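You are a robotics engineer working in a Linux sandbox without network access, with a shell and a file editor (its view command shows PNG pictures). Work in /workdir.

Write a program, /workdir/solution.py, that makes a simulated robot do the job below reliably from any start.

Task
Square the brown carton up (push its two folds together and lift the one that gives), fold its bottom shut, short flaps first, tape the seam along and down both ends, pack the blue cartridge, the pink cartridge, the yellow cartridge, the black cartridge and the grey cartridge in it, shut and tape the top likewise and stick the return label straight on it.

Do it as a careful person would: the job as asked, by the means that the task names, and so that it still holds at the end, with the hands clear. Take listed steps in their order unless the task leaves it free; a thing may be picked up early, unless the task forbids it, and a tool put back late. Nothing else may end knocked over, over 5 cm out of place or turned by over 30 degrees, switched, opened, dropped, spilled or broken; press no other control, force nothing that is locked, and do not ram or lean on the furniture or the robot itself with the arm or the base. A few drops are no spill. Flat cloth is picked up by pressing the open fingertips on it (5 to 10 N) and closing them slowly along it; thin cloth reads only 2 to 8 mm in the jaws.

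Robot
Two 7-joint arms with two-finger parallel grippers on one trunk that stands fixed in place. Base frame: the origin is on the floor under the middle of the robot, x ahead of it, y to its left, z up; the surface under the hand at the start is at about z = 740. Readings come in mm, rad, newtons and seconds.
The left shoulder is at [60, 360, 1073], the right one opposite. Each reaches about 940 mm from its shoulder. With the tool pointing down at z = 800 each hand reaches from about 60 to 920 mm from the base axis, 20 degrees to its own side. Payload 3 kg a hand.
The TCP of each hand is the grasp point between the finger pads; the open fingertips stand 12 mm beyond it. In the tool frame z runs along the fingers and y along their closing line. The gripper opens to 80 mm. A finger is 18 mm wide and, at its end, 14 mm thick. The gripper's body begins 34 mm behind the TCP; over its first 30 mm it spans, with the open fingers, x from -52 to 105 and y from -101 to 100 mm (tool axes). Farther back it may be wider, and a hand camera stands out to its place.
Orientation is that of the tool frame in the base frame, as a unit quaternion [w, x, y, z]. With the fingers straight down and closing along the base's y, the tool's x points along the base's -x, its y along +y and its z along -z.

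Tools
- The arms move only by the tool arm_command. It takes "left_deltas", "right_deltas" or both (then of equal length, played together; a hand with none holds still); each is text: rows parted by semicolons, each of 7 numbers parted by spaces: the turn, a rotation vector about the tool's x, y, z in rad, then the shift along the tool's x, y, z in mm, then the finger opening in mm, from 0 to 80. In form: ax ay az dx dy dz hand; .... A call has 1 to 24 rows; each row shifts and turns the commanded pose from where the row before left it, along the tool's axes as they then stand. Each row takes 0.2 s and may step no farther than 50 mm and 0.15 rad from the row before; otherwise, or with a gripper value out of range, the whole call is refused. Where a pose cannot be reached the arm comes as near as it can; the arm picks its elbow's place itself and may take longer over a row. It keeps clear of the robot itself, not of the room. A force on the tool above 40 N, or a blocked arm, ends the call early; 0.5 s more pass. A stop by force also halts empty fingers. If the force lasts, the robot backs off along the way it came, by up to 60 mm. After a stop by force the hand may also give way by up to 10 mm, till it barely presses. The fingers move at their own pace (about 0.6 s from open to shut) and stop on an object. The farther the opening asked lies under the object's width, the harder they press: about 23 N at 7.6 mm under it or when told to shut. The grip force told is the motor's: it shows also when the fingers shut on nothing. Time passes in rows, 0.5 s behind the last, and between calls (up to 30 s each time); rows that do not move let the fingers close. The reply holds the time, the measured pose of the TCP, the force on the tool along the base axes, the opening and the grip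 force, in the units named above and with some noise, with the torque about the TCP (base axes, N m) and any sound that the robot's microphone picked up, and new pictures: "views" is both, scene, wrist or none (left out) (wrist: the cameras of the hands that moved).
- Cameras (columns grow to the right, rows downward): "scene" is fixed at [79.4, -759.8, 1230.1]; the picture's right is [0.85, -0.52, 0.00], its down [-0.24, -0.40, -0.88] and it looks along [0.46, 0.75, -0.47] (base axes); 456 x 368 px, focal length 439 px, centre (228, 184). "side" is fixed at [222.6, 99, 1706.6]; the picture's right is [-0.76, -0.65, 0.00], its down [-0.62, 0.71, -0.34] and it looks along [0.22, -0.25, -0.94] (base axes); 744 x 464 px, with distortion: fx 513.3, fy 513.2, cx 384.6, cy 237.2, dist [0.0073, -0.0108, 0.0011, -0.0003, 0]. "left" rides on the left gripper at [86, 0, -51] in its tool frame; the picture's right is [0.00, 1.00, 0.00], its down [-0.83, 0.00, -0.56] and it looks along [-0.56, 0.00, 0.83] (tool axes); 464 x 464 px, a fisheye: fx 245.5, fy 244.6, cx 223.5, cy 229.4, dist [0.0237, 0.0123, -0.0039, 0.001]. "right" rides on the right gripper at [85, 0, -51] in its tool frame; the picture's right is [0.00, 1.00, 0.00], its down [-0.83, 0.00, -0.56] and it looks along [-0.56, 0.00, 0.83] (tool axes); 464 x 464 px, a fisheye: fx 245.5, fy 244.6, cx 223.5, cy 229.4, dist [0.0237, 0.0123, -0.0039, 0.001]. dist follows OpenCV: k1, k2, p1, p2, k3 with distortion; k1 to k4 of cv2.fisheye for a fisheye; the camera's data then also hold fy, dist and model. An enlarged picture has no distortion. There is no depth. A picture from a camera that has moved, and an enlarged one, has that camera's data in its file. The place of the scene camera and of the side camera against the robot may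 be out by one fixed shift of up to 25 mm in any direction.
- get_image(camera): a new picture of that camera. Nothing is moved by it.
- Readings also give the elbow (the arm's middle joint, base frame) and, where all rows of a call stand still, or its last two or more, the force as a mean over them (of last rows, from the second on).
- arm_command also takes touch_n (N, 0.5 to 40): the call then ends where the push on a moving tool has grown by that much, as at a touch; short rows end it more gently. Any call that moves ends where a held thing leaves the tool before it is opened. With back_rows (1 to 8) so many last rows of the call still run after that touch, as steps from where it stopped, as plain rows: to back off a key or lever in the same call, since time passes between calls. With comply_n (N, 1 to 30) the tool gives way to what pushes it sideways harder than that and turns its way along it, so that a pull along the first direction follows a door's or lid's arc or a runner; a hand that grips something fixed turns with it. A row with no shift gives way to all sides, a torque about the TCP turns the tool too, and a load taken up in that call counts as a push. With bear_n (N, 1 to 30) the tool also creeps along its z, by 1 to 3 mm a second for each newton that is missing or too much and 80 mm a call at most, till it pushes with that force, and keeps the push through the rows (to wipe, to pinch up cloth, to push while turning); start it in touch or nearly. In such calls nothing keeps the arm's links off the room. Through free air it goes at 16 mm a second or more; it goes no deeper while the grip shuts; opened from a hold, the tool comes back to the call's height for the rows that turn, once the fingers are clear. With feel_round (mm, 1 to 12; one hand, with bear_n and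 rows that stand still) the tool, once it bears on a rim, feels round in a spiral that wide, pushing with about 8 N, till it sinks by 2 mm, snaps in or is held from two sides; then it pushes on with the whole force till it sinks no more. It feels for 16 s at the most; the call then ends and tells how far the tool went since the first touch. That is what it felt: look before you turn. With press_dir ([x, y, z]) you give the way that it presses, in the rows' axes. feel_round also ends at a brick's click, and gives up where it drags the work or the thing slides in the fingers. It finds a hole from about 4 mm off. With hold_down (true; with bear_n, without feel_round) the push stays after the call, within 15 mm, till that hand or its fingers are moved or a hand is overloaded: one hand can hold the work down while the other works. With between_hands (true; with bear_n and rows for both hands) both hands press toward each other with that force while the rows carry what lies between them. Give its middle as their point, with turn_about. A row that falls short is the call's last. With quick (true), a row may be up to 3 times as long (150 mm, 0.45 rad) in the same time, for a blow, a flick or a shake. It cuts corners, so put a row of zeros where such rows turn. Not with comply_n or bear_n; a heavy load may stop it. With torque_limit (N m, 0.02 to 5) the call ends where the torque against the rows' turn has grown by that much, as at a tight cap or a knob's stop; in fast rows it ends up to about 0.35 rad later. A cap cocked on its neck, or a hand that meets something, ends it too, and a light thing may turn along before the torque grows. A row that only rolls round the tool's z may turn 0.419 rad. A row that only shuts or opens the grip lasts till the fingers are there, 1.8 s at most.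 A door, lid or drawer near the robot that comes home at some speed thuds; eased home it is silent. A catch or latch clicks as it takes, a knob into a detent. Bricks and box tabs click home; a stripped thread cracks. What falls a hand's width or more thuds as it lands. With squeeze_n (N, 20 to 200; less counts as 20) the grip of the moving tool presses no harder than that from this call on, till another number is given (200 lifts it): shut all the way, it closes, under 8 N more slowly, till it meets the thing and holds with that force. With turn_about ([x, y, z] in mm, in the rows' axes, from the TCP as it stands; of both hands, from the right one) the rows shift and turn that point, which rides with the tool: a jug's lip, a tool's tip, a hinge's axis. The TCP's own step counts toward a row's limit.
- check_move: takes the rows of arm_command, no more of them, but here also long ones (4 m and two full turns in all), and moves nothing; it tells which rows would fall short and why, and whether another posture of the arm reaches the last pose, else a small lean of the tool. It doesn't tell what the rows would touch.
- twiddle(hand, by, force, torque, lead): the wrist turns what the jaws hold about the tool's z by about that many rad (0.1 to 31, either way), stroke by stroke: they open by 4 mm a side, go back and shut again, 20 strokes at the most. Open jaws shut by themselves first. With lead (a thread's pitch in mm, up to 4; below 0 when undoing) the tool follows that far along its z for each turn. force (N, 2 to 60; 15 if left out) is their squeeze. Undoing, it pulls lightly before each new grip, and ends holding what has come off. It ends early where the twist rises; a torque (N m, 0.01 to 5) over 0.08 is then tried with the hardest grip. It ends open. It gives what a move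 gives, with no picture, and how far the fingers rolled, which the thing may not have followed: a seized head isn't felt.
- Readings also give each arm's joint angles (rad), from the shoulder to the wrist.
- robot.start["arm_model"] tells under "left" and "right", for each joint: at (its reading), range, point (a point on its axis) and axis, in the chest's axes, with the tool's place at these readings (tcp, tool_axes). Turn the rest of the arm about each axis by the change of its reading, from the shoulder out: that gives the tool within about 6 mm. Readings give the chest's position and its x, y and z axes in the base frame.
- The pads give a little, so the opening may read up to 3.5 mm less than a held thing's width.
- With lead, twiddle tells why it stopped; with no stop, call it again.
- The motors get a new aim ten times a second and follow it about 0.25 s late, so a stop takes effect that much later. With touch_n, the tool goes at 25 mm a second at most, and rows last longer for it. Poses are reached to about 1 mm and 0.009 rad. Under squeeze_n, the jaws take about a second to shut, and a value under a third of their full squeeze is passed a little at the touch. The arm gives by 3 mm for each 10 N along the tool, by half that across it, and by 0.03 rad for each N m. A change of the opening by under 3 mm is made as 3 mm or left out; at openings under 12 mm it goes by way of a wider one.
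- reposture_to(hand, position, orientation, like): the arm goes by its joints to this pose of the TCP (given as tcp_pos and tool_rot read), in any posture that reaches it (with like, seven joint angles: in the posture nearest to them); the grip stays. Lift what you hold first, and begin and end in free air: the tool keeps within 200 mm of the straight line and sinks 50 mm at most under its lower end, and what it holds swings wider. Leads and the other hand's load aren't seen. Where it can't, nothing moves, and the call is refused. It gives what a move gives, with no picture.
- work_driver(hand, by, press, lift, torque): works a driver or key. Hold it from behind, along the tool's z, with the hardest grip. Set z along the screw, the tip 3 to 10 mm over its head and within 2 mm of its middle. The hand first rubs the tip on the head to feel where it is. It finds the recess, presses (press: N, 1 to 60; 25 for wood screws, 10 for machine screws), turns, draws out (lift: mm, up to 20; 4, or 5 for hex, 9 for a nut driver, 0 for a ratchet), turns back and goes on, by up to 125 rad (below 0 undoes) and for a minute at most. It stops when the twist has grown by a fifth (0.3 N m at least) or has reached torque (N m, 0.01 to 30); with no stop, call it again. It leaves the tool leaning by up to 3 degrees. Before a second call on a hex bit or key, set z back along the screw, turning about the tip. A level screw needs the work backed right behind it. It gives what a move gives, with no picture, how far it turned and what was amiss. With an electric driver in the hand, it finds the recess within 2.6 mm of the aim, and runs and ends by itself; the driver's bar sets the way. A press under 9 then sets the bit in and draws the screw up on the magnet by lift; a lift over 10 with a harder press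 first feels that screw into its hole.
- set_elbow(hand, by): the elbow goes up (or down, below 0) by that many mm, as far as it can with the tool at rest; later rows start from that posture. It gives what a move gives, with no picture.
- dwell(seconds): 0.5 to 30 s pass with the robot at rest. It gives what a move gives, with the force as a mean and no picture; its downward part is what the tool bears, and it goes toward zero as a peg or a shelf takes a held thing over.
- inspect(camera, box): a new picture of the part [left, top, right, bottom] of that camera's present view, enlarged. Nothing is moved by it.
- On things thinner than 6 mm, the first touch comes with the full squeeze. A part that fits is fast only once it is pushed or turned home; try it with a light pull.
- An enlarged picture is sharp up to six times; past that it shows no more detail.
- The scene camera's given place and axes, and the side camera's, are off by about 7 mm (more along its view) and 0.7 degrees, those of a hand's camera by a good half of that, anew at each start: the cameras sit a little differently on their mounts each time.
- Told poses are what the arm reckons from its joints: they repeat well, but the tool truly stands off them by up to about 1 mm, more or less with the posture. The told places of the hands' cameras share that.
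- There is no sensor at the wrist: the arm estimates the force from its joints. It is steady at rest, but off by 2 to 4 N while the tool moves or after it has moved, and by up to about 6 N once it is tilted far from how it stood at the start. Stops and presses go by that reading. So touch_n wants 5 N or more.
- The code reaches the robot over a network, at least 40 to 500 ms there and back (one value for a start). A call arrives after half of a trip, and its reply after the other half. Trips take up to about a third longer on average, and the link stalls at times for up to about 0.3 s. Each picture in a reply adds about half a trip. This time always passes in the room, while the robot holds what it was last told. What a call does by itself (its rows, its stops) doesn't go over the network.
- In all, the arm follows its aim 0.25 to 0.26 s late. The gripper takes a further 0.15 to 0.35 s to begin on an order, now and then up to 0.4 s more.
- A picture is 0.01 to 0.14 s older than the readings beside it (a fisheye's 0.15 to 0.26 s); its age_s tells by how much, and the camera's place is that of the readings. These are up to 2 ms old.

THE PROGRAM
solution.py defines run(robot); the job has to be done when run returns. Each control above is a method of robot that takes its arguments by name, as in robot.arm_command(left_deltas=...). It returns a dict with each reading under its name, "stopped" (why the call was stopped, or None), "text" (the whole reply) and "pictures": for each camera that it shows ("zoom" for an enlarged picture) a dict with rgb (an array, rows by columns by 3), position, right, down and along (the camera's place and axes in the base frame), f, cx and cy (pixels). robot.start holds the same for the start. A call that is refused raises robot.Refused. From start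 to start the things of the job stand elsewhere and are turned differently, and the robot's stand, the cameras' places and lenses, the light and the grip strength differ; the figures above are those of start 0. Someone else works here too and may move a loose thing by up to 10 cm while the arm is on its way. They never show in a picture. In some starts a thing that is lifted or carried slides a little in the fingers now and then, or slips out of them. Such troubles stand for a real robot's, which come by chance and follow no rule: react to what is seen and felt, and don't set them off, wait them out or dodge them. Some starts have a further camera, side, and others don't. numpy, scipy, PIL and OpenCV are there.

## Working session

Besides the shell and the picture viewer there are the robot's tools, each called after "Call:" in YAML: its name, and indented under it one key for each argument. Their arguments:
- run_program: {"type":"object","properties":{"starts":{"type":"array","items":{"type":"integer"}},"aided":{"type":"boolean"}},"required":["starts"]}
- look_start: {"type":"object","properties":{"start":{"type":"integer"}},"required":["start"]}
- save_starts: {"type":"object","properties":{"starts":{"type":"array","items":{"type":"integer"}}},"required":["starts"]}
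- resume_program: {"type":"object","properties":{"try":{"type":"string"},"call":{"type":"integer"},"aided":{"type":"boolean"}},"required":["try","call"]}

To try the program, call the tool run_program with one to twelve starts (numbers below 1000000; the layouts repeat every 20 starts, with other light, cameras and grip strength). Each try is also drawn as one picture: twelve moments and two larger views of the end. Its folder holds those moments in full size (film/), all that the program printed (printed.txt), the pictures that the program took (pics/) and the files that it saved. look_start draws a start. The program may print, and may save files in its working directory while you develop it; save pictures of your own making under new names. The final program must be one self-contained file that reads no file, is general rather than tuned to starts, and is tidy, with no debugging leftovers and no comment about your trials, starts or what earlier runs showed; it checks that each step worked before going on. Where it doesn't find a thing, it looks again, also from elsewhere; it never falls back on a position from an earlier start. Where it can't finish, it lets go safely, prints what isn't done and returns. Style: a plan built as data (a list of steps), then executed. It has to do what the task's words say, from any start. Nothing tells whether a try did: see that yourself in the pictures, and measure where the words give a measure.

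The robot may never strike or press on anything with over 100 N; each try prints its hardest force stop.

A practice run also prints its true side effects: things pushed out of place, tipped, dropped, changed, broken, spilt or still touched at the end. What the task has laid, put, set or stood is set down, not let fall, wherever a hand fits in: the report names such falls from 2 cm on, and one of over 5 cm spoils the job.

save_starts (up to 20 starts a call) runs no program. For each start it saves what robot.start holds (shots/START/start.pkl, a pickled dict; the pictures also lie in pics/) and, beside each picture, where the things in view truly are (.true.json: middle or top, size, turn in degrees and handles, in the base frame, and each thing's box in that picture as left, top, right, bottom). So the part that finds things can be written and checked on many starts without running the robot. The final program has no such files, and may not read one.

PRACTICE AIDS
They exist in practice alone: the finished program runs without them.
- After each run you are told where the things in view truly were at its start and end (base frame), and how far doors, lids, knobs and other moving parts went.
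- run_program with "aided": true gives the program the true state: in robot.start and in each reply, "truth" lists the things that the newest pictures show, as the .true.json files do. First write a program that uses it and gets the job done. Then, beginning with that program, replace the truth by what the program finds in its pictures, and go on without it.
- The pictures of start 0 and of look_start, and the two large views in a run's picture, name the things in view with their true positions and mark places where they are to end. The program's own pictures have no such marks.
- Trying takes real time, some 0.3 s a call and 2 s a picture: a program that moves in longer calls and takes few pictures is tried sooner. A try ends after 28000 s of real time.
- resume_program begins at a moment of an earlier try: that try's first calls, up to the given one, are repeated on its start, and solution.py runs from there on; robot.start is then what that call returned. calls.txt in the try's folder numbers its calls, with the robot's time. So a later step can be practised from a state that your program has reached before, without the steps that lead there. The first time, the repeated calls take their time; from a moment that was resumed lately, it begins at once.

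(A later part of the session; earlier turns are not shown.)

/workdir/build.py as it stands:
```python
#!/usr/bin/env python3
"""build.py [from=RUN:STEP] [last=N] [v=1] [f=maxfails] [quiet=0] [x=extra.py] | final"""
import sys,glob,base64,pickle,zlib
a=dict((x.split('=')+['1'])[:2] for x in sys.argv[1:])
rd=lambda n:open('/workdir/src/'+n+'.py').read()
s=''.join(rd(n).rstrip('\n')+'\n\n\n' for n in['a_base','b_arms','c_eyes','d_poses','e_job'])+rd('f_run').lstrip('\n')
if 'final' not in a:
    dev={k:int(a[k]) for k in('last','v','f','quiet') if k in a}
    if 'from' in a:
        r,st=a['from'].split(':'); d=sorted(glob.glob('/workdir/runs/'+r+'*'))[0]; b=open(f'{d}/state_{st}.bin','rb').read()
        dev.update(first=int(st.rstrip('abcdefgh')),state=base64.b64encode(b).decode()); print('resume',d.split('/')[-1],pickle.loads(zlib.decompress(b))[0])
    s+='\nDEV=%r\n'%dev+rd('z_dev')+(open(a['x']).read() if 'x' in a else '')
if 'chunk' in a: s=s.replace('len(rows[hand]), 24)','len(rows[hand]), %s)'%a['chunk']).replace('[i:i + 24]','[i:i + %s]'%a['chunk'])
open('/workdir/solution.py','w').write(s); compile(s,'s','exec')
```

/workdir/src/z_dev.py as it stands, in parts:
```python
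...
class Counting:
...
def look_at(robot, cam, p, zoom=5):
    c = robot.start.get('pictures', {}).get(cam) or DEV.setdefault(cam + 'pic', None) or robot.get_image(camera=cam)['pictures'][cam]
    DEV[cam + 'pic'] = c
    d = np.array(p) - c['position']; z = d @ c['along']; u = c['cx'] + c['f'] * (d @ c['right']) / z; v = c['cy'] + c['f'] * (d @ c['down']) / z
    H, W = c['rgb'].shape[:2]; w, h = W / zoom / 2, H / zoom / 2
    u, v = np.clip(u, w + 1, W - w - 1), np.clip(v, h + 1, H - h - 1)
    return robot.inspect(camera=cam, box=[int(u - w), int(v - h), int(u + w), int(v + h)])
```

Call:
run_program:
  starts: [0,7,3,5]
  aided: true

```text
start 0: the program ran to its end; ended at 264 s after 166 calls; force stops 0; side effects: none; picture: runs/074_start0/film.png
truly, at the start (base frame, mm): brown carton middle [444.0, -182.0, 742.0], turned -102.0 degrees; blue cartridge middle [345.0, 84.0, 764.0], turned -92.0 degrees; brown carton inside top [400.0, -173.0, 818.0], turned -102.0 degrees; pink cartridge middle [400.0, 80.0, 764.0], turned -97.0 degrees; yellow cartridge middle [456.0, 77.0, 764.0], turned -93.0 degrees; black cartridge middle [512.0, 73.0, 764.0], turned -91.0 degrees; grey cartridge middle [568.0, 69.0, 764.0], turned -96.0 degrees; return label middle [496.0, 255.0, 815.0], turned -115.0 degrees; label feeder middle [526.0, 241.0, 777.0], turned -115.0 degrees; brown carton left top flap middle [534.0, -165.0, 748.0], turned to 0.0 degrees (shut 90.0, open 0.0); brown carton front top flap middle [531.0, -200.0, 742.0], turned to 0.0 degrees (shut 90.0, open 0.0); brown carton left wall middle [451.0, -148.0, 748.0], turned to 2.0 degrees (shut 90.0, open 0.0); brown carton back top flap middle [501.0, -347.0, 751.0], turned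 to 0.0 degrees (shut 90.0, open 0.0); brown carton back wall middle [414.0, -329.0, 751.0], turned to 178.0 degrees (shut 90.0, open 0.0); brown carton right top flap middle [490.0, -381.0, 744.0], turned to -0.0 degrees (shut 90.0, open 0.0); brown carton left bottom flap middle [368.0, -131.0, 748.0], turned to 0.0 degrees (shut 90.0, open 0.0)
truly, at the end (base frame, mm): brown carton middle [363.0, -196.0, 866.0], turned -106.0 degrees; blue cartridge middle [345.0, 84.0, 764.0], turned -92.0 degrees; brown carton inside top [437.0, -218.0, 911.0], turned -106.0 degrees; pink cartridge middle [400.0, 80.0, 764.0], turned -97.0 degrees; yellow cartridge middle [456.0, 77.0, 764.0], turned -93.0 degrees; black cartridge middle [512.0, 73.0, 764.0], turned -91.0 degrees; grey cartridge middle [568.0, 69.0, 764.0], turned -96.0 degrees; return label middle [496.0, 255.0, 815.0], turned -115.0 degrees; brown carton left bottom flap middle [467.0, -113.0, 951.0], turned to 0.0 degrees (shut 90.0, open 0.0); brown carton right bottom flap middle [405.0, -328.0, 951.0], turned to -0.0 degrees (shut 90.0, open 0.0); brown carton front bottom flap middle [363.0, -196.0, 955.0], turned to 0.1 degrees (shut 90.0, open 0.0); brown carton back bottom flap middle [509.0, -245.0, 955.0], turned to 0.0 degrees (shut 90.0, open 0.0); brown carton left wall middle [467.0, -113.0, 866.0], turned to 87.6 degrees (shut 90.0, open 0.0); brown carton right wall middle [405.0, -328.0, 866.0], turned to 87.6 degrees (shut 90.0, open 0.0); brown carton back wall middle [509.0, -245.0, 866.0], turned to 92.4 degrees (shut 90.0, open 0.0); brown carton left top flap middle [467.0, -113.0, 782.0], turned to 0.0 degrees (shut 90.0, open 0.0)
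truly, parts that move: brown carton left top flap turns from 90 (shut) to 0 (open) degrees: 0 at the start, 0 to 0 on the way, 0 at the end; brown carton front top flap turns from 90 (shut) to 0 (open) degrees: 0 at the start, 0 to 0.2 on the way, 0.2 at the end; brown carton left wall turns from 90 (shut) to 0 (open) degrees: 2 at the start, 2 to 135 on the way, 87.6 at the end; brown carton back top flap turns from 90 (shut) to 0 (open) degrees: 0 at the start, 0 to 0.2 on the way, 0.2 at the end; brown carton back wall turns from 90 (shut) to 0 (open) degrees: 178 at the start, 45 to 178 on the way, 92.4 at the end; brown carton right top flap turns from 90 (shut) to 0 (open) degrees: -0 at the start, -0 to -0 on the way, -0 at the end; brown carton left bottom flap turns from 90 (shut) to 0 (open) degrees: 0 at the start, 0 to 0 on the way, 0 at the end; brown carton right wall turns from 90 (shut) to 0 (open) degrees: 2 at the start, 2 to 135 on the way, 87.6 at the end
196  871] F[-1 13  2] g60.1 r [ 431 -446  872] F[  1 -11   0] g60.0 
   129 l [ 438 -154  870] F[ 0 10 -1] g60.1 r [ 433 -404  873] F[  1 -10  -1] g60.0 
   130 l [ 436 -101  870] F[-1 10 -1] g60.1 r [ 435 -350  872] F[ 0 -9 -2] g60.1 
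   131 l [436 -87 871] F[ 0  9 -2] g60.1 r [ 436 -336  872] F[ -2 -10   1] g60.1 
    139 carton 0.66 (434 -232 -90) s91 
   149 l [ 369 -172 1001] F[-2  2 -3] g3.3 
    165 carton 0.62 (437 -221 -106) s87 L1 1 S1 2 err -0.1 0.7 -0.2 | wall 88 0 0 0 -0
                                                                                                                                                                                                                                                                                                                                                                                                                                                                                                                                                                                                                                                                                                                                                                                                                                                                                                                                                                                                                                                                                                                                                                                                                                                                                                                                                                                                                                                                                                                                                                                                                                                                                                                                                                                                                                                                                                                                                                                                                                                                                
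END t263

start 7: the program ran to its end; ended at 269 s after 194 calls; force stops 1, the hardest at 40 N; side effects: none; picture: runs/074_start7/film.png
truly, at the start (base frame, mm): brown carton middle [558.0, -221.0, 742.0], turned -83.0 degrees; blue cartridge middle [457.0, 18.0, 764.0], turned -92.0 degrees; brown carton inside top [514.0, -226.0, 818.0], turned -83.0 degrees; pink cartridge middle [513.0, 14.0, 764.0], turned -97.0 degrees; yellow cartridge middle [569.0, 10.0, 764.0], turned -93.0 degrees; black cartridge middle [625.0, 7.0, 764.0], turned -91.0 degrees; grey cartridge middle [681.0, 3.0, 764.0], turned -96.0 degrees; return label middle [565.0, 171.0, 815.0], turned -87.0 degrees; label feeder middle [598.0, 172.0, 777.0], turned -87.0 degrees; cartridge tray middle [569.0, 10.0, 747.0], turned -94.0 degrees; brown carton front bottom flap middle [470.0, -232.0, 742.0], turned to 0.0 degrees (shut 90.0, open 0.0); brown carton back bottom flap middle [488.0, -380.0, 751.0], turned to 0.0 degrees (shut 90.0, open 0.0); brown carton left bottom flap middle [469.0, -196.0, 748.0], turned to 0.0 degrees (shut 90.0, open 0.0); brown carton back wall middle [576.0, -370.0, 751.0], turned to 178.0 degrees (shut 90.0, open 0.0); brown carton left wall middle [554.0, -186.0, 748.0], turned to 2.0 degrees (shut 90.0, open 0.0); brown carton right bottom flap middle [496.0, -415.0, 744.0], turned to -0.0 degrees (shut 90.0, open 0.0)
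truly, at the end (base frame, mm): brown carton middle [407.0, -220.0, 866.0], turned -90.0 degrees; blue cartridge middle [457.0, 18.0, 764.0], turned -92.0 degrees; brown carton inside top [484.0, -220.0, 911.0], turned -90.0 degrees; pink cartridge middle [513.0, 14.0, 764.0], turned -97.0 degrees; yellow cartridge middle [569.0, 10.0, 764.0], turned -93.0 degrees; black cartridge middle [625.0, 7.0, 764.0], turned -91.0 degrees; grey cartridge middle [681.0, 3.0, 764.0], turned -96.0 degrees; return label middle [565.0, 171.0, 815.0], turned -87.0 degrees; brown carton left bottom flap middle [483.0, -112.0, 951.0], turned to 0.4 degrees (shut 90.0, open 0.0); brown carton right bottom flap middle [484.0, -335.0, 951.0], turned to 0.0 degrees (shut 90.0, open 0.0); brown carton back bottom flap middle [560.0, -226.0, 955.0], turned to 0.1 degrees (shut 90.0, open 0.0); brown carton front bottom flap middle [407.0, -220.0, 955.0], turned to 0.2 degrees (shut 90.0, open 0.0); brown carton left wall middle [483.0, -111.0, 866.0], turned to 87.2 degrees (shut 90.0, open 0.0); brown carton right wall middle [485.0, -335.0, 866.0], turned to 87.2 degrees (shut 90.0, open 0.0); brown carton back wall middle [560.0, -226.0, 866.0], turned to 92.8 degrees (shut 90.0, open 0.0); brown carton left top flap middle [483.0, -112.0, 782.0], turned to 0.4 degrees (shut 90.0, open 0.0)
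truly, parts that move: brown carton front bottom flap turns from 90 (shut) to 0 (open) degrees: 0 at the start, 0 to 0.2 on the way, 0.2 at the end; brown carton back bottom flap turns from 90 (shut) to 0 (open) degrees: 0 at the start, -2 to 1.4 on the way, 0.1 at the end; brown carton left bottom flap turns from 90 (shut) to 0 (open) degrees: 0 at the start, 0 to 0.4 on the way, 0.4 at the end; brown carton back wall turns from 90 (shut) to 0 (open) degrees: 178 at the start, 45 to 178 on the way, 92.8 at the end; brown carton left wall turns from 90 (shut) to 0 (open) degrees: 2 at the start, 2 to 111.8 on the way, 87.2 at the end; brown carton right bottom flap turns from 90 (shut) to 0 (open) degrees: -0 at the start, -0 to -0 on the way, 0 at the end; brown carton right wall turns from 90 (shut) to 0 (open) degrees: 2 at the start, 2 to 135 on the way, 87.2 at the end; brown carton back top flap turns from 90 (shut) to 0 (open) degrees: 0 at the start, 0 to 0.1 on the way, 0.1 at the end
   158 l [ 496 -137  870] F[1 8 1] g60.0 r [ 483 -386  872] F[  0 -11   0] g60.0 
   159 l [487 -97 870] F[0 9 0] g60.0 r [ 485 -347  872] F[ 1 -9  2] g60.0 
   160 l [485 -87 871] F[0 9 1] g60.0 r [ 485 -336  872] F[ 1 -9  1] g60.0 
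    168 carton 0.66 (483 -226 -90) s90 err -0.8 -0.5 0.1 | wall 90 
   170 l [ 325 -161 1070] F[0 2 4] g80.1 
    194 carton 0.61 (485 -222 -90) s87 L-0 2 S2 -0 err -1.1 1.4 0.5 | wall 87 0 0 0 0
                                                                                                                                                                                                                                                                                                                                                                                                                                                                                                                                                                                                                                                                                                                                                                                                                                                                                                                                                                                                                                                                                                                                                                                                                                                                                                                                                                                                                                                                                                                                                                                                                                                                                                                                                                                                                                                                                                                                                                                                                                                                                
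END t268 [(2, 'stopped in row 4 (left hand): the force on the too')]

start 3: the program ran to its end; ended at 243 s after 167 calls; force stops 0; side effects: none; picture: runs/074_start3/film.png
truly, at the start (base frame, mm): brown carton middle [650.0, -215.0, 742.0], turned -105.0 degrees; blue cartridge middle [564.0, 48.0, 764.0], turned -90.0 degrees; brown carton inside top [607.0, -204.0, 818.0], turned -105.0 degrees; pink cartridge middle [620.0, 46.0, 764.0], turned -95.0 degrees; yellow cartridge middle [676.0, 44.0, 764.0], turned -91.0 degrees; black cartridge middle [732.0, 42.0, 764.0], turned -89.0 degrees; grey cartridge middle [788.0, 40.0, 764.0], turned -94.0 degrees; return label middle [646.0, 187.0, 815.0], turned -84.0 degrees; label feeder middle [679.0, 191.0, 777.0], turned -84.0 degrees; brown carton front bottom flap middle [564.0, -192.0, 742.0], turned to 0.0 degrees (shut 90.0, open 0.0); brown carton left bottom flap middle [577.0, -159.0, 748.0], turned to 0.0 degrees (shut 90.0, open 0.0); brown carton back bottom flap middle [525.0, -337.0, 751.0], turned to 0.0 degrees (shut 90.0, open 0.0); brown carton right bottom flap middle [519.0, -372.0, 744.0], turned to -0.0 degrees (shut 90.0, open 0.0); brown carton left wall middle [659.0, -181.0, 748.0], turned to 2.0 degrees (shut 90.0, open 0.0); brown carton back wall middle [610.0, -360.0, 751.0], turned to 178.0 degrees (shut 90.0, open 0.0); cartridge tray middle [676.0, 44.0, 747.0], turned -92.0 degrees
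truly, at the end (base frame, mm): brown carton middle [502.0, -222.0, 866.0], turned -90.0 degrees; blue cartridge middle [564.0, 48.0, 764.0], turned -90.0 degrees; brown carton inside top [578.0, -222.0, 911.0], turned -90.0 degrees; pink cartridge middle [620.0, 46.0, 764.0], turned -95.0 degrees; yellow cartridge middle [676.0, 44.0, 764.0], turned -91.0 degrees; black cartridge middle [732.0, 42.0, 764.0], turned -89.0 degrees; grey cartridge middle [788.0, 40.0, 764.0], turned -94.0 degrees; return label middle [646.0, 187.0, 815.0], turned -84.0 degrees; brown carton left bottom flap middle [578.0, -113.0, 951.0], turned to 0.0 degrees (shut 90.0, open 0.0); brown carton right bottom flap middle [579.0, -337.0, 951.0], turned to 0.0 degrees (shut 90.0, open 0.0); brown carton front bottom flap middle [502.0, -222.0, 955.0], turned to 0.1 degrees (shut 90.0, open 0.0); brown carton back bottom flap middle [655.0, -228.0, 955.0], turned to 0.1 degrees (shut 90.0, open 0.0); brown carton left wall middle [578.0, -113.0, 866.0], turned to 87.3 degrees (shut 90.0, open 0.0); brown carton right wall middle [579.0, -337.0, 866.0], turned to 87.3 degrees (shut 90.0, open 0.0); brown carton back wall middle [655.0, -228.0, 866.0], turned to 92.7 degrees (shut 90.0, open 0.0); brown carton left top flap middle [578.0, -113.0, 782.0], turned to 0.0 degrees (shut 90.0, open 0.0)
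truly, parts that move: brown carton front bottom flap turns from 90 (shut) to 0 (open) degrees: 0 at the start, 0 to 0.1 on the way, 0.1 at the end; brown carton left bottom flap turns from 90 (shut) to 0 (open) degrees: 0 at the start, 0 to 0 on the way, 0 at the end; brown carton back bottom flap turns from 90 (shut) to 0 (open) degrees: 0 at the start, -2 to 1.4 on the way, 0.1 at the end; brown carton right bottom flap turns from 90 (shut) to 0 (open) degrees: -0 at the start, -0 to -0 on the way, 0 at the end; brown carton left wall turns from 90 (shut) to 0 (open) degrees: 2 at the start, 2 to 135 on the way, 87.3 at the end; brown carton back wall turns from 90 (shut) to 0 (open) degrees: 178 at the start, 45 to 178 on the way, 92.7 at the end; brown carton right wall turns from 90 (shut) to 0 (open) degrees: 2 at the start, 2 to 135 on the way, 87.3 at the end; brown carton left top flap turns from 90 (shut) to 0 (open) degrees: 0 at the start, 0 to 0 on the way, 0 at the end
432  872] F[ 1 -9 -1] g60.1 
   132 l [ 582 -106  870] F[0 8 1] g60.1 r [ 580 -356  873] F[ 1 -9  0] g60.1 
   133 l [581 -87 871] F[-1  9  2] g60.1 r [ 580 -337  872] F[-1 -9  3] g60.1 
    141 carton 0.65 (579 -229 -90) s90 
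   147 l [ 462 -178  895] F[-2  0  4] g40.0 
   148 l [ 462 -178  895] F[-2  0  4] g3.2 
   149 l [ 462 -178  895] F[-2  0  4] g3.2 
   150 l [ 480 -177  955] F[-2 -2  3] g3.2 
    167 carton 0.68 (579 -225 -90) s88 L0 1 S-0 0 err 0.1 0.9 -0.1 | wall 87 0 0 0 0
                                                                                                                                                                                                                                                                                                                                                                                                                                                                                                                                                                                                                                                                                                                                                                                                                                                                                                                                                                                                                                                                                                                                                                                                                                                                                                                                                                                                                                                                                                                                                                                                                                                                                                                                                                                                                                                                                                                                                                                                                                                                                
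END t243

start 5: the program ran to its end; ended at 308 s after 195 calls; force stops 1, the hardest at 40 N; side effects: none; picture: runs/074_start5/film.png
truly, at the start (base frame, mm): brown carton middle [534.0, -313.0, 742.0], turned -93.0 degrees; blue cartridge middle [394.0, -69.0, 764.0], turned -87.0 degrees; brown carton inside top [489.0, -310.0, 818.0], turned -93.0 degrees; pink cartridge middle [450.0, -68.0, 764.0], turned -92.0 degrees; yellow cartridge middle [506.0, -68.0, 764.0], turned -88.0 degrees; black cartridge middle [562.0, -67.0, 764.0], turned -86.0 degrees; grey cartridge middle [618.0, -66.0, 764.0], turned -91.0 degrees; return label middle [452.0, 94.0, 815.0], turned -101.0 degrees; label feeder middle [485.0, 87.0, 777.0], turned -101.0 degrees; brown carton back wall middle [525.0, -462.0, 751.0], turned to 178.0 degrees (shut 90.0, open 0.0); brown carton back bottom flap middle [436.0, -457.0, 751.0], turned to 0.0 degrees (shut 90.0, open 0.0); cartridge tray middle [506.0, -68.0, 747.0], turned -89.0 degrees; brown carton right wall middle [523.0, -498.0, 744.0], turned to 2.0 degrees (shut 90.0, open 0.0); brown carton right bottom flap middle [438.0, -493.0, 744.0], turned to -0.0 degrees (shut 90.0, open 0.0); brown carton front bottom flap middle [445.0, -308.0, 742.0], turned to 0.0 degrees (shut 90.0, open 0.0); brown carton back top flap middle [614.0, -468.0, 751.0], turned to 0.0 degrees (shut 90.0, open 0.0)
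truly, at the end (base frame, mm): brown carton middle [357.0, -282.0, 866.0], turned -90.0 degrees; blue cartridge middle [394.0, -69.0, 764.0], turned -87.0 degrees; brown carton inside top [434.0, -282.0, 911.0], turned -90.0 degrees; pink cartridge middle [450.0, -68.0, 764.0], turned -92.0 degrees; yellow cartridge middle [506.0, -68.0, 764.0], turned -88.0 degrees; black cartridge middle [562.0, -67.0, 764.0], turned -86.0 degrees; grey cartridge middle [618.0, -66.0, 764.0], turned -91.0 degrees; return label middle [452.0, 94.0, 815.0], turned -101.0 degrees; brown carton left bottom flap middle [434.0, -173.0, 951.0], turned to 0.4 degrees (shut 90.0, open 0.0); brown carton right bottom flap middle [434.0, -397.0, 951.0], turned to 0.0 degrees (shut 90.0, open 0.0); brown carton back bottom flap middle [511.0, -287.0, 955.0], turned to 0.1 degrees (shut 90.0, open 0.0); brown carton front bottom flap middle [357.0, -282.0, 955.0], turned to 0.2 degrees (shut 90.0, open 0.0); brown carton left wall middle [434.0, -173.0, 866.0], turned to 87.8 degrees (shut 90.0, open 0.0); brown carton right wall middle [434.0, -397.0, 866.0], turned to 87.8 degrees (shut 90.0, open 0.0); brown carton back wall middle [511.0, -287.0, 866.0], turned to 92.2 degrees (shut 90.0, open 0.0); brown carton left top flap middle [434.0, -173.0, 782.0], turned to 0.4 degrees (shut 90.0, open 0.0)
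truly, parts that move: brown carton back wall turns from 90 (shut) to 0 (open) degrees: 178 at the start, 45 to 178 on the way, 92.2 at the end; brown carton back bottom flap turns from 90 (shut) to 0 (open) degrees: 0 at the start, -2 to 1.3 on the way, 0.1 at the end; brown carton right wall turns from 90 (shut) to 0 (open) degrees: 2 at the start, 2 to 135 on the way, 87.8 at the end; brown carton right bottom flap turns from 90 (shut) to 0 (open) degrees: -0 at the start, -0 to -0 on the way, 0 at the end; brown carton front bottom flap turns from 90 (shut) to 0 (open) degrees: 0 at the start, 0 to 0.2 on the way, 0.2 at the end; brown carton back top flap turns from 90 (shut) to 0 (open) degrees: 0 at the start, 0 to 0.1 on the way, 0.1 at the end; brown carton left wall turns from 90 (shut) to 0 (open) degrees: 2 at the start, 2 to 135 on the way, 87.8 at the end; brown carton left bottom flap turns from 90 (shut) to 0 (open) degrees: 0 at the start, 0 to 0.5 on the way, 0.4 at the end
 275 -221  982] F[-4 -1 -2] g40.0 
   173 l [ 276 -221  896] F[-5  0 -2] g40.0 
   174 l [ 276 -221  896] F[-4  0 -2] g40.0 
   175 l [ 317 -237  896] F[-4  0 -2] g40.0 
   176 l [ 317 -237  896] F[-4  0 -2] g3.2 
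   177 l [ 317 -237  896] F[-4  0 -3] g3.2 
   178 l [ 335 -236  954] F[-3  1 -4] g3.2 
   179 l [ 363 -237 1002] F[-2  0 -4] g3.2 
    195 carton 0.68 (434 -286 -90) s87 L0 1 S-0 1 err 1.0 0.4 0.1 | wall 88 0 0 0 0
                                                                                                                                                                                                                                                                                                                                                                                                                                                                                                                                                                                                                                                                                                                                                                                                                                                                                                                                                                                                                                                                                                                                                                                                                                                                                                                                                                                                                                                                                                                                                                                                                                                                                                                                                                                                                                                                                                                                                                                                                                                                                
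END t307 [(2, 'stopped in row 4 (left hand): the force on the too')]
```

```bash
cd /workdir && for s in 0 7; do echo == $s; sed -n '1,/#4/p' runs/074_start$s/printed.txt | cut -c1-130 | sed 's/ g[0-9.]*//g; s/  */ /g'; done
```

```text
== 0
#0 survey @0 t0
 refused 1 reposture_to left [ 474. -50. 1136.] it found no way there; nothing moved
 21un (419 -516 -11) err -2.8 3.4 -0.5
#1 centre_flat @21 t30
 26 carton 0.75 (445 -183 -102) s0 
 34 l [ 451 -154 764] F[-2 3 9] r [ 408 -362 767] F[ 0 1 13] 
 35 l [ 439 -122 764] F[-1 -2 6] r [ 429 -334 767] F[ 1 -2 11] 
 36 l [ 436 -114 764] F[ 0 -3 7] r [ 435 -327 767] F[-1 -4 11] 
 44 carton 0.74 (436 -145 -91) s0 
#2 square @44 t72
 51 l [438 -26 755] F[ 0 11 3] r [ 433 -413 754] F[ 0 -10 0] 
 52 l [438 -26 755] F[-1 32 9] r [ 434 -413 755] F[ -2 -31 1] 
 53 l [438 -26 755] F[-1 32 9] r [ 434 -413 755] F[ -1 -31 1] 
 54 l [439 -26 755] F[ 0 32 8] r [ 434 -412 763] F[ 1 -32 2] 
 55 l [439 -26 755] F[ 0 32 9] r [ 433 -411 768] F[ 0 -29 2] 
 56 l [438 -29 755] F[ 1 28 6] r [ 434 -412 787] F[ 0 -24 3] 
 57 l [438 -36 755] F[ 1 21 5] r [ 434 -412 808] F[ 1 -16 4] 
 58 l [438 -49 754] F[ 0 18 4] r [ 434 -414 832] F[ 0 -13 5] 
 59 l [438 -69 754] F[ 0 12 1] r [ 434 -419 852] F[ 0 -8 5] 
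 60 l [437 -90 754] F[0 9 0] r [ 434 -425 866] F[ 0 -8 4] 
 61 l [ 437 -112 755] F[ 0 9 -2] r [ 434 -431 878] F[ 0 -6 4] 
 62 l [ 436 -135 755] F[-1 8 -2] r [ 434 -433 889] F[ 0 -5 2] 
 63 l [ 437 -156 756] F[-1 7 0] r [ 433 -433 896] F[ 0 -5 4] 
 64 l [ 437 -166 756] F[ 0 7 -1] r [ 433 -432 898] F[-1 -4 4] 
 76 carton 0.71 (437 -161 -91) s27 
#3 overfold @76 t120
 87 l [438 -54 754] F[ 1 5 -1] r [ 433 -404 843] F[ 1 -2 2] 
 88 l [438 -72 754] F[0 6 0] r [ 433 -410 859] F[ 0 -2 2] 
 89 l [438 -90 754] F[ 0 8 -1] r [ 433 -416 872] F[ 0 -3 3] 
 90 l [ 438 -106 754] F[ 1 7 -1] r [ 433 -421 882] F[ 2 -5 5] 
 91 l [ 437 -123 755] F[-1 11 -1] r [ 433 -425 890] F[ 0 -4 7] 
 92 l [ 437 -142 756] F[-1 9 0] r [ 433 -427 898] F[ 1 -4 7] 
 93 l [ 437 -160 757] F[ 0 9 -1] r [ 433 -427 904] F[ 1 -4 9] 
 94 l [ 437 -175 757] F[ 0 9 -1] r [ 433 -428 907] F[ 1 -3 11] 
 95 r [ 433 -430 906] F[-2 -5 29] 
 99 r [ 434 -413 908] F[-3 -2 33] 
 100 r [ 434 -391 901] F[-1 3 19] 
 101 r [ 434 -372 897] F[ 0 6 22] 
 102 r [ 435 -352 890] F[ 0 8 19] 
 109 r [ 433 -372 890] F[1 3 3] 
 110 r [ 433 -390 896] F[0 3 6] 
 111 r [ 433 -410 901] F[-2 2 10] 
 112 r [ 432 -430 903] F[0 1 8] 
 113 r [ 432 -439 903] F[0 0 5] 
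 121 carton 0.65 (434 -315 -91) s87 
#4 stand_up @121 t196
== 7
#0 survey @0 t0
 21un (453 -535 -18)
#1 centre_flat @21 t24
 26 carton 0.66 (558 -222 -83) s1 err 0.7 0.4 0.1 | wall ? 
 31 l [ 555 -192 779] F[ 2 -2 3] r [ 581 -403 781] F[2 0 0] 
 34 l [ 555 -192 764] F[-2 1 8] r [ 582 -403 768] F[ 0 1 10] 
 35 l [ 527 -182 764] F[ 1 -2 7] r [ 544 -395 767] F[3 0 8] 
 36 l [ 500 -170 764] F[ 4 -5 7] r [ 505 -384 768] F[ 3 -1 10] 
 37 l [ 485 -166 764] F[ 1 -2 8] r [ 486 -379 767] F[ 5 -1 9] 
 45 carton 0.66 (486 -196 -90) s1 err 1.1 0.4 -0.0 | wall ? 
#2 square @45 t64
 52 l [487 -78 755] F[0 6 2] r [ 486 -465 755] F[ 1 -9 -1] 
 53 l [488 -78 755] F[ 0 25 7] r [ 486 -465 755] F[ 1 -27 0] 
 54 l [488 -78 755] F[ 0 25 8] r [ 486 -465 755] F[ 1 -27 0] 
 55 l [489 -78 755] F[-2 25 9] r [ 486 -464 763] F[ 2 -28 1] 
 56 l [489 -78 755] F[-1 25 9] r [ 486 -464 769] F[ 2 -26 1] 
 57 l [489 -81 754] F[ 0 22 9] r [ 486 -464 787] F[ 1 -20 2] 
 58 l [488 -88 755] F[-1 17 7] r [ 486 -465 808] F[ 0 -14 3] 
 59 l [ 488 -101 754] F[ 1 13 6] r [ 486 -466 832] F[ 2 -10 4] 
 60 l [ 487 -120 754] F[-1 11 4] r [ 486 -471 852] F[ 0 -9 6] 
 61 l [ 487 -142 754] F[1 6 0] r [ 486 -477 866] F[ 2 -6 4] 
 62 l [ 486 -152 753] F[1 0 0] r [ 486 -481 872] F[ 1 -2 -1] stopped in row 4 (left hand): the force on the tool p
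FAILED 62 [('square', 1115), ('move', 279)]
Could not push the folds together and open the carton: stopped in row 4 (left hand): the force on the tool passed its limit at 40 
#2 square @66 t95
 71 carton 0.70 (526 -200 -98) s7 err 0.1 0.6 -0.3 | wall 8 
 76 l [544 -77 755] F[-1 -2 2] r [ 487 -473 756] F[2 2 4] 
 77 l [544 -76 754] F[-1 -2 1] r [ 487 -473 756] F[3 1 3] 
 78 l [543 -83 754] F[1 6 3] r [ 487 -465 754] F[-2 -7 0] 
 79 l [545 -83 755] F[ 0 24 6] r [ 488 -464 756] F[ -4 -26 3] 
 80 l [545 -83 755] F[ 1 24 6] r [ 488 -464 756] F[ -4 -26 3] 
 81 l [545 -83 754] F[ 1 27 6] r [ 488 -463 763] F[ -3 -25 3] 
 82 l [545 -83 754] F[ 2 25 5] r [ 488 -462 769] F[ -3 -22 4] 
 83 l [544 -88 755] F[ 4 19 5] r [ 488 -462 788] F[ -2 -15 4] 
 84 l [542 -96 754] F[3 8 2] r [ 489 -463 808] F[ 0 -8 2] 
 87 l [ 533 -148 755] F[1 3 4] r [ 485 -476 865] F[ 0 -4 -1] 
 88 l [ 531 -171 757] F[2 4 4] r [ 485 -483 877] F[ 0 -4 1] 
 89 l [ 528 -192 757] F[1 3 1] r [ 485 -484 888] F[-1 -5 0] 
 90 l [ 525 -212 758] F[2 4 2] r [ 485 -485 895] F[-1 -3 0] 
 91 l [ 523 -221 758] F[2 3 2] r [ 485 -484 898] F[ 0 -4 0] 
 103 carton 0.66 (523 -216 -98) s27 err 0.6 0.4 -0.4 | wall 27 
#3 overfold @103 t142
 113 l [540 -98 754] F[1 1 0] r [ 488 -453 828] F[ 2 -4 2] 
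 114 l [ 539 -111 754] F[-1 4 2] r [ 489 -456 845] F[ 1 -3 1] 
 115 l [ 536 -129 754] F[2 6 1] r [ 488 -462 861] F[ 1 -5 4] 
 116 l [ 534 -145 754] F[-1 3 -1] r [ 487 -467 872] F[ 2 -5 4] 
 117 l [ 532 -162 755] F[1 5 1] r [ 486 -472 883] F[ 0 -6 6] 
 118 l [ 529 -178 755] F[0 8 1] r [ 486 -476 891] F[ 1 -6 7] 
 119 l [ 528 -196 756] F[0 5 0] r [ 486 -477 899] F[ 1 -4 8] 
 120 l [ 524 -215 757] F[2 6 0] r [ 486 -478 905] F[ 2 -4 10] 
 121 l [ 522 -230 757] F[0 7 0] r [ 485 -479 908] F[ 3 -4 11] 
 122 r [ 486 -481 907] F[-3 -5 29] 
 123 l [ 522 -220 757] F[ 0 -3 3] 
 126 r [ 489 -464 909] F[-4 -3 32] 
 127 r [ 491 -442 902] F[-1 0 20] 
 128 r [ 494 -423 898] F[ 1 3 22] 
 129 r [ 497 -403 892] F[ 1 7 23] 
 132 r [ 501 -367 860] F[ 1 -2 4] 
 136 r [ 493 -424 890] F[1 2 4] 
 137 r [ 490 -441 897] F[2 2 8] 
 138 r [ 487 -461 901] F[-1 2 10] 
 139 r [ 485 -480 903] F[1 1 8] 
 140 r [ 484 -490 904] F[0 0 5] 
 148 carton 0.62 (501 -365 -99) s87 err 0.2 -0.4 -0.6 | wall 87 
#4 stand_up @148 t207
```

```bash
cd /workdir && sed -n '/#2/,/#3/p' runs/074_start5/printed.txt | cut -c1-230 | sed 's/ g[0-9.]*//g; s/  */ /g' | head -24; grep -n "Could not" runs/074_start7/printed.txt; sed -n '60,64p' runs/074_start7/calls.txt | cut -c1-900; ls runs/074_start7 runs/074_start7/film
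```

```text
#2 square @45 t73
 52 l [ 438 -180 754] F[-2 12 4] r [ 438 -568 755] F[ 0 -11 0] 
 53 l [ 439 -181 754] F[-4 32 11] r [ 439 -568 757] F[ 0 -31 1] 
 54 l [ 439 -181 754] F[-4 32 11] r [ 439 -568 757] F[ 0 -31 1] 
 55 l [ 440 -181 754] F[-3 32 11] r [ 438 -567 765] F[ 1 -31 0] 
 56 l [ 440 -181 754] F[-3 33 11] r [ 439 -566 771] F[ 1 -27 1] 
 57 l [ 440 -183 754] F[-1 28 9] r [ 439 -566 789] F[ 3 -22 3] 
 58 l [ 440 -191 754] F[ 1 22 6] r [ 440 -567 809] F[ 1 -17 4] 
 59 l [ 439 -203 754] F[-1 17 6] r [ 439 -568 833] F[ 3 -12 5] 
 60 l [ 439 -223 754] F[ 1 13 3] r [ 439 -573 852] F[ 2 -10 4] 
 61 l [ 438 -244 753] F[ 0 12 0] r [ 439 -579 867] F[ 2 -6 4] 
 62 l [ 438 -256 753] F[0 4 0] r [ 439 -583 874] F[ 2 -2 0] stopped in row 4 (left hand): the force on the tool passed its limit at 40 N (the readings are from after the 
FAILED 62 [('square', 1115), ('move', 279)]
Could not push the folds together and open the carton: stopped in row 4 (left hand): the force on the tool passed its limit at 40 N (the readings are from after the stop); the commanded pose is now the measured one
 64 l [ 438 -255 1069] F[-1 3 -2] r [ 438 -583 1070] F[ 3 -1 -1] 
#2 square @66 t109
 71 carton 0.79 (491 -301 -102) s8 
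 78 l [ 517 -185 754] F[1 9 2] r [ 436 -563 755] F[-1 -9 2] 
 79 l [ 519 -185 754] F[ 4 26 6] r [ 436 -562 757] F[ -4 -26 4] 
 80 l [ 519 -185 754] F[ 4 26 6] r [ 436 -562 757] F[ -4 -26 4] 
 81 l [ 520 -185 754] F[ 3 28 6] r [ 436 -561 765] F[ -2 -22 5] 
 82 l [ 520 -185 754] F[ 4 26 5] r [ 437 -560 771] F[ -5 -22 5] 
 83 l [ 518 -190 754] F[ 4 18 2] r [ 438 -560 788] F[ -2 -15 4] 
 84 l [ 514 -198 754] F[ 2 10 1] r [ 436 -560 808] F[-1 -8 4] 
24:Could not push the folds together and open the carton: stopped in row 4 (left hand): the force on the tool passed its limit at 40 N (the readings are from after the stop); the commanded pose is now the measured one
60 85.3 s arm_command
61 86.7 s arm_command
62 87.9 s arm_command
63 89.3 s arm_command
64 90.6 s arm_command
runs/074_start7:
calls.txt
film
film.png
log.pkl
pics
printed.txt
solution.py
state_0.bin
state_1.bin
state_2.bin
state_2a.bin
state_3.bin
state_4.bin
state_5.bin

runs/074_start7/film:
00_0s.png
01_17s.png
02_38s.png
03_56s.png
04_75s.png
05_93s.png
06_118s.png
07_140s.png
08_166s.png
09_198s.png
10_236s.png
11_269s.png
```

```bash
cd /workdir && cat > x1.py <<'E'
def extra(job, robot): pass
_ga = Counting.__getattr__
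def ga(s, name):
    g = _ga(s, name)
    def h(**k):
        if name == 'arm_command' and s.n >= 59 and s.n < 64 and 'left_deltas' in k: k['views'] = 'both'
        r = g(**k)
        if name == 'arm_command' and 59 <= s.n < 65: print(s.n, r['left_tcp_pos'], r['left_tool_rot'], r['left_joint angles'], r['left_elbow'], r['right_joint angles'], k['left_deltas'][:140] if 'left_deltas' in k else '', r['text'][-200:] if r['stopped'] else '')
        return r
    return h
Counting.__getattr__ = ga
E
./build.py from=074_start7:2 last=2 v=1 chunk=4 f=0 x=x1.py
```

```text
resume 074_start7 45
```

Call:
resume_program:
  try: "074_start7"
  call: 45
  aided: true

```text
start 7: the program ran to its end; ended at 106 s after 32 calls; force stops 0; side effects: none; picture: runs/075_start7/film.png
truly, at the start (base frame, mm): brown carton middle [558.0, -221.0, 742.0], turned -83.0 degrees; blue cartridge middle [457.0, 18.0, 764.0], turned -92.0 degrees; brown carton inside top [514.0, -226.0, 818.0], turned -83.0 degrees; pink cartridge middle [513.0, 14.0, 764.0], turned -97.0 degrees; yellow cartridge middle [569.0, 10.0, 764.0], turned -93.0 degrees; black cartridge middle [625.0, 7.0, 764.0], turned -91.0 degrees; grey cartridge middle [681.0, 3.0, 764.0], turned -96.0 degrees; return label middle [565.0, 171.0, 815.0], turned -87.0 degrees; label feeder middle [598.0, 172.0, 777.0], turned -87.0 degrees; cartridge tray middle [569.0, 10.0, 747.0], turned -94.0 degrees; brown carton front bottom flap middle [470.0, -232.0, 742.0], turned to 0.0 degrees (shut 90.0, open 0.0); brown carton back bottom flap middle [488.0, -380.0, 751.0], turned to 0.0 degrees (shut 90.0, open 0.0); brown carton left bottom flap middle [469.0, -196.0, 748.0], turned to 0.0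 degrees (shut 90.0, open 0.0); brown carton back wall middle [576.0, -370.0, 751.0], turned to 178.0 degrees (shut 90.0, open 0.0); brown carton left wall middle [554.0, -186.0, 748.0], turned to 2.0 degrees (shut 90.0, open 0.0); brown carton right bottom flap middle [496.0, -415.0, 744.0], turned to -0.0 degrees (shut 90.0, open 0.0)
truly, at the end (base frame, mm): brown carton middle [486.0, -211.0, 742.0], turned -90.0 degrees; blue cartridge middle [457.0, 18.0, 764.0], turned -92.0 degrees; brown carton inside top [441.0, -211.0, 818.0], turned -90.0 degrees; pink cartridge middle [513.0, 14.0, 764.0], turned -97.0 degrees; yellow cartridge middle [569.0, 10.0, 764.0], turned -93.0 degrees; black cartridge middle [625.0, 7.0, 764.0], turned -91.0 degrees; grey cartridge middle [681.0, 3.0, 764.0], turned -96.0 degrees; return label middle [565.0, 171.0, 815.0], turned -87.0 degrees; brown carton back wall middle [485.0, -344.0, 815.0], turned to 152.2 degrees (shut 90.0, open 0.0); brown carton back bottom flap middle [397.0, -343.0, 815.0], turned to 0.0 degrees (shut 90.0, open 0.0); brown carton back top flap middle [574.0, -344.0, 815.0], turned to 0.0 degrees (shut 90.0, open 0.0); brown carton left wall middle [486.0, -167.0, 780.0], turned to 27.8 degrees (shut 90.0, open 0.0); brown carton left top flap middle [571.0, -167.0, 780.0], turned to 0.0 degrees (shut 90.0, open 0.0); brown carton right wall middle [485.0, -389.0, 777.0], turned to 27.8 degrees (shut 90.0, open 0.0); brown carton right bottom flap middle [400.0, -388.0, 777.0], turned to 0.0 degrees (shut 90.0, open 0.0); brown carton left bottom flap middle [401.0, -166.0, 780.0], turned to 0.0 degrees (shut 90.0, open 0.0)
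truly, parts that move: brown carton front bottom flap turns from 90 (shut) to 0 (open) degrees: 0 at the start, 0 to 0.1 on the way, 0.1 at the end; brown carton back bottom flap turns from 90 (shut) to 0 (open) degrees: 0 at the start, 0 to 0 on the way, 0 at the end; brown carton left bottom flap turns from 90 (shut) to 0 (open) degrees: 0 at the start, 0 to 0 on the way, 0 at the end; brown carton back wall turns from 90 (shut) to 0 (open) degrees: 178 at the start, 95 to 178 on the way, 152.2 at the end; brown carton left wall turns from 90 (shut) to 0 (open) degrees: 2 at the start, 2 to 85 on the way, 27.8 at the end; brown carton right bottom flap turns from 90 (shut) to 0 (open) degrees: -0 at the start, -0 to -0 on the way, 0 at the end; brown carton right wall turns from 90 (shut) to 0 (open) degrees: 2 at the start, 2 to 85 on the way, 27.8 at the end; brown carton back top flap turns from 90 (shut) to 0 (open) degrees: 0 at the start, 0 to 0 on the way, 0 at the end
] F[ 2 -4 -1] g50.1 
64 [486.5, -207.9, 757.3] [0.153, 0.691, 0.689, -0.156] [0.593, 0.915, 0.349, 1.735, 0.183, 0.215, -0.977] [291.1, 170.1, 1205.0] [-0.251, 0.012, -0.031, 2.587, 0.002, 0.543, -1.85] 0.00000 -0.03892 0.00000 -5.37551 0.00000 1.45772 50.00000;0.00000 -0.03113 0.00000 -4.57915 0.00000 1.52287 50.00000;0.00000 -0.03113 0.000 
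   65 l [ 487 -218  757] F[2 2 1] g50.1 r [ 486 -483  898] F[ 2 -4  0] g50.1 
    77 carton 0.59 (487 -212 -90) s28 err 0.9 0.6 -0.4 | wall 28 
                                                                                                                                                                                                                                                                                                                                                                                                                                                                                                                                                                                                                                                                                                                                                                                                                                                                                                                                                                                                                                                                                                                                                                                                                                                                                                                                                                                                                                                                                                                                                                                                                                                                                                                                                                                                                                                                                                                                                                                                                                                                                
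END t105
```

```bash
cd /workdir && cut -c1-260 runs/075_start7/printed.txt | sed 's/ g[0-9.]*//g; s/  */ /g' | sed -n '8,26p'; ls runs/075_start7/pics; grep -n "" runs/074_start7/calls.txt | sed -n '44,64p'
```

```text
 58 l [488 -88 754] F[ 0 18 6] r [ 486 -464 808] F[ 0 -15 3] 
 59 l [ 488 -101 754] F[ 2 12 4] r [ 486 -466 832] F[ 1 -11 4] 
59 [487.9, -101.0, 754.2] [-0.003, 0.709, 0.705, 0.0] [0.808, 0.745, 0.014, 1.861, -0.019, 0.543, -0.74] [249.0, 161.2, 1249.1] [-0.225, 0.182, -0.016, 2.599, 0.002, 0.361, -1.808] 0.00000 0.00000 0.00000 -2.26252 -0.00000 0.00000 50.00000;0.00000 0.00000 0.00
 60 l [ 487 -120 754] F[2 9 1] r [ 486 -471 852] F[ 1 -8 3] 
60 [486.7, -120.5, 754.1] [-0.002, 0.709, 0.705, -0.001] [0.85, 0.775, -0.005, 1.801, 0.009, 0.571, -0.737] [245.0, 150.0, 1241.1] [-0.236, 0.124, -0.019, 2.601, 0.005, 0.417, -1.824] 0.00000 0.00000 0.00000 -4.37429 -0.00000 0.00000 50.00000;0.00000 0.00000 0
 61 l [ 487 -142 754] F[-2 5 1] r [ 486 -476 865] F[ 0 -6 1] 
61 [486.9, -142.2, 753.8] [0.011, 0.709, 0.705, -0.012] [0.848, 0.805, 0.016, 1.749, 0.023, 0.562, -0.735] [247.0, 145.0, 1231.7] [-0.243, 0.089, -0.023, 2.597, 0.005, 0.457, -1.838] 0.00000 -0.00623 -0.00000 -5.12411 0.00000 -0.02296 50.00000;0.00000 -0.00623
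 62 l [ 486 -165 754] F[ 2 6 -1] r [ 486 -483 877] F[ 1 -4 1] 
62 [486.4, -164.6, 754.3] [0.053, 0.706, 0.704, -0.054] [0.791, 0.824, 0.093, 1.747, 0.075, 0.461, -0.789] [257.1, 149.8, 1227.1] [-0.251, 0.061, -0.03, 2.588, 0.005, 0.492, -1.854] -0.00000 -0.03113 -0.00000 -5.44782 -0.00000 -0.06812 50.00000;-0.00000 -0.031
 63 l [ 486 -188 757] F[1 4 1] r [ 486 -484 888] F[ 0 -4 0] 
63 [486.5, -187.9, 756.7] [0.109, 0.7, 0.698, -0.108] [0.695, 0.857, 0.216, 1.752, 0.141, 0.318, -0.883] [273.0, 160.2, 1219.0] [-0.251, 0.03, -0.031, 2.587, 0.002, 0.525, -1.854] -0.00000 -0.03113 -0.00000 -5.41410 -0.00000 0.60908 50.00000;0.00000 -0.03892 0
 64 l [ 486 -208 757] F[0 3 1] r [ 486 -483 895] F[ 2 -4 -1] 
64 [486.5, -207.9, 757.3] [0.153, 0.691, 0.689, -0.156] [0.593, 0.915, 0.349, 1.735, 0.183, 0.215, -0.977] [291.1, 170.1, 1205.0] [-0.251, 0.012, -0.031, 2.587, 0.002, 0.543, -1.85] 0.00000 -0.03892 0.00000 -5.37551 0.00000 1.45772 50.00000;0.00000 -0.03113 0.
 65 l [ 487 -218 757] F[2 2 1] r [ 486 -483 898] F[ 2 -4 0] 
 77 carton 0.59 (487 -212 -90) s28 err 0.9 0.6 -0.4 | wall 28 
 
END t105 
056_right.json
056_right.png
074_left.json
074_left.png
074_right.json
074_right.png
074_scene.json
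074_scene.png
075_left.json
075_left.png
075_right.json
075_right.png
075_scene.json
075_scene.png
076_left.json
076_left.png
076_right.json
076_right.png
076_scene.json
076_scene.png
077_left.json
077_left.png
077_right.json
077_right.png
077_scene.json
077_scene.png
078_left.json
078_left.png
078_right.json
078_right.png
078_scene.json
078_scene.png
092_left.json
092_left.png
093_right.json
093_right.png
44:44 64.3 s get_image
45:45 64.4 s get_image
46:46 66.7 s reposture_to
47:47 68.0 s reposture_to
48:48 69.4 s arm_command
49:49 70.8 s arm_command
50:50 72.9 s arm_command
51:51 73.7 s arm_command
52:52 75.0 s arm_command
53:53 76.4 s arm_command
54:54 77.1 s arm_command
55:55 78.5 s arm_command
56:56 79.9 s arm_command
57:57 81.2 s arm_command
58:58 82.6 s arm_command
59:59 84.0 s arm_command
60:60 85.3 s arm_command
61:61 86.7 s arm_command
62:62 87.9 s arm_command
63:63 89.3 s arm_command
64:64 90.6 s arm_command
```

```bash
cd /workdir && cat > x1.py <<'E'
_ga = Counting.__getattr__
def ga(s, name):
    g = _ga(s, name)
    def h(**k):
        r = g(**k)
        if name == 'arm_command' and r['stopped']:
            print(r['text']); look_at(s, 'scene', r['left_tcp_pos'], 4); t = s.get_image(camera='left')['truth']; print([(x['name'], x['centre'], x['yaw'], x.get('now')) for x in t if 'wall' in x['name'] or x['name'] == 'brown carton']); s.get_image(camera='right')
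        return r
    return h
Counting.__getattr__ = ga
E
./build.py from=074_start7:2 last=2 v=1 chunk=4 f=0 x=x1.py
```

```text
resume 074_start7 45
```

Call:
resume_program:
  try: "074_start7"
  call: 45
  aided: true

```text
start 7: the program ran to its end; ended at 105 s after 32 calls; force stops 0; side effects: none; picture: runs/076_start7/film.png
truly, at the start (base frame, mm): brown carton middle [558.0, -221.0, 742.0], turned -83.0 degrees; blue cartridge middle [457.0, 18.0, 764.0], turned -92.0 degrees; brown carton inside top [514.0, -226.0, 818.0], turned -83.0 degrees; pink cartridge middle [513.0, 14.0, 764.0], turned -97.0 degrees; yellow cartridge middle [569.0, 10.0, 764.0], turned -93.0 degrees; black cartridge middle [625.0, 7.0, 764.0], turned -91.0 degrees; grey cartridge middle [681.0, 3.0, 764.0], turned -96.0 degrees; return label middle [565.0, 171.0, 815.0], turned -87.0 degrees; label feeder middle [598.0, 172.0, 777.0], turned -87.0 degrees; cartridge tray middle [569.0, 10.0, 747.0], turned -94.0 degrees; brown carton front bottom flap middle [470.0, -232.0, 742.0], turned to 0.0 degrees (shut 90.0, open 0.0); brown carton back bottom flap middle [488.0, -380.0, 751.0], turned to 0.0 degrees (shut 90.0, open 0.0); brown carton left bottom flap middle [469.0, -196.0, 748.0], turned to 0.0 degrees (shut 90.0, open 0.0); brown carton back wall middle [576.0, -370.0, 751.0], turned to 178.0 degrees (shut 90.0, open 0.0); brown carton left wall middle [554.0, -186.0, 748.0], turned to 2.0 degrees (shut 90.0, open 0.0); brown carton right bottom flap middle [496.0, -415.0, 744.0], turned to -0.0 degrees (shut 90.0, open 0.0)
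truly, at the end (base frame, mm): brown carton middle [486.0, -212.0, 742.0], turned -90.0 degrees; blue cartridge middle [457.0, 18.0, 764.0], turned -92.0 degrees; brown carton inside top [441.0, -212.0, 818.0], turned -90.0 degrees; pink cartridge middle [513.0, 14.0, 764.0], turned -97.0 degrees; yellow cartridge middle [569.0, 10.0, 764.0], turned -93.0 degrees; black cartridge middle [625.0, 7.0, 764.0], turned -91.0 degrees; grey cartridge middle [681.0, 3.0, 764.0], turned -96.0 degrees; return label middle [565.0, 171.0, 815.0], turned -87.0 degrees; brown carton back wall middle [485.0, -345.0, 816.0], turned to 152.2 degrees (shut 90.0, open 0.0); brown carton back bottom flap middle [396.0, -344.0, 816.0], turned to 0.0 degrees (shut 90.0, open 0.0); brown carton back top flap middle [574.0, -345.0, 816.0], turned to 0.0 degrees (shut 90.0, open 0.0); brown carton left wall middle [486.0, -167.0, 780.0], turned to 27.8 degrees (shut 90.0, open 0.0); brown carton left top flap middle [571.0, -168.0, 780.0], turned to 0.0 degrees (shut 90.0, open 0.0); brown carton right wall middle [485.0, -389.0, 777.0], turned to 27.8 degrees (shut 90.0, open 0.0); brown carton right bottom flap middle [400.0, -389.0, 777.0], turned to 0.0 degrees (shut 90.0, open 0.0); brown carton left bottom flap middle [401.0, -167.0, 780.0], turned to 0.0 degrees (shut 90.0, open 0.0)
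truly, parts that move: brown carton front bottom flap turns from 90 (shut) to 0 (open) degrees: 0 at the start, 0 to 0.1 on the way, 0.1 at the end; brown carton back bottom flap turns from 90 (shut) to 0 (open) degrees: 0 at the start, 0 to 0 on the way, 0 at the end; brown carton left bottom flap turns from 90 (shut) to 0 (open) degrees: 0 at the start, 0 to 0 on the way, 0 at the end; brown carton back wall turns from 90 (shut) to 0 (open) degrees: 178 at the start, 94.9 to 178 on the way, 152.2 at the end; brown carton left wall turns from 90 (shut) to 0 (open) degrees: 2 at the start, 2 to 85.1 on the way, 27.8 at the end; brown carton right bottom flap turns from 90 (shut) to 0 (open) degrees: -0 at the start, -0 to -0 on the way, 0 at the end; brown carton left top flap turns from 90 (shut) to 0 (open) degrees: 0 at the start, 0 to 0 on the way, 0 at the end; brown carton front top flap turns from 90 (shut) to 0 (open) degrees: 0.1 at the start, 0.1 to 0.1 on the way, 0.1 at the end
852] F[  1 -10   4] g50.1 
   61 l [ 487 -142  754] F[-1  7  0] g50.1 r [ 487 -476  866] F[ 0 -7  2] g50.1 
   62 l [ 486 -164  754] F[ 2  7 -1] g50.1 r [ 486 -483  878] F[ 1 -5  3] g50.1 
   63 l [ 486 -188  757] F[0 4 0] g50.1 r [ 486 -484  889] F[ 0 -4  1] g50.1 
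   64 l [ 487 -208  757] F[1 4 1] g50.1 r [ 487 -484  895] F[ 2 -5 -1] g50.1 
   65 l [ 486 -218  757] F[1 4 0] g50.1 r [ 486 -484  898] F[ 2 -4  0] g50.1 
    77 carton 0.65 (486 -213 -91) s28 err 1.0 0.4 -0.5 | wall 28 
                                                                                                                                                                                                                                                                                                                                                                                                                                                                                                                                                                                                                                                                                                                                                                                                                                                                                                                                                                                                                                                                                                                                                                                                                                                                                                                                                                                                                                                                                                                                                                                                                                                                                                                                                                                                                                                                                                                                                                                                                                                                                
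END t104
```

```bash
cd /workdir && cat > solution.py <<'E'
def run(robot):
    s = robot.start
    print(s['left_tcp_pos'], s['left_wrist_force'], s.get('stopped'), s.get('text', '')[-400:])
    t = robot.get_image(camera='left')['truth']
    print([(x['name'], x['centre'], x['yaw'], x.get('now')) for x in t if 'wall' in x['name'] or x['name'] == 'brown carton'])
    robot.get_image(camera='scene')
E
```

```text
(no output)
```

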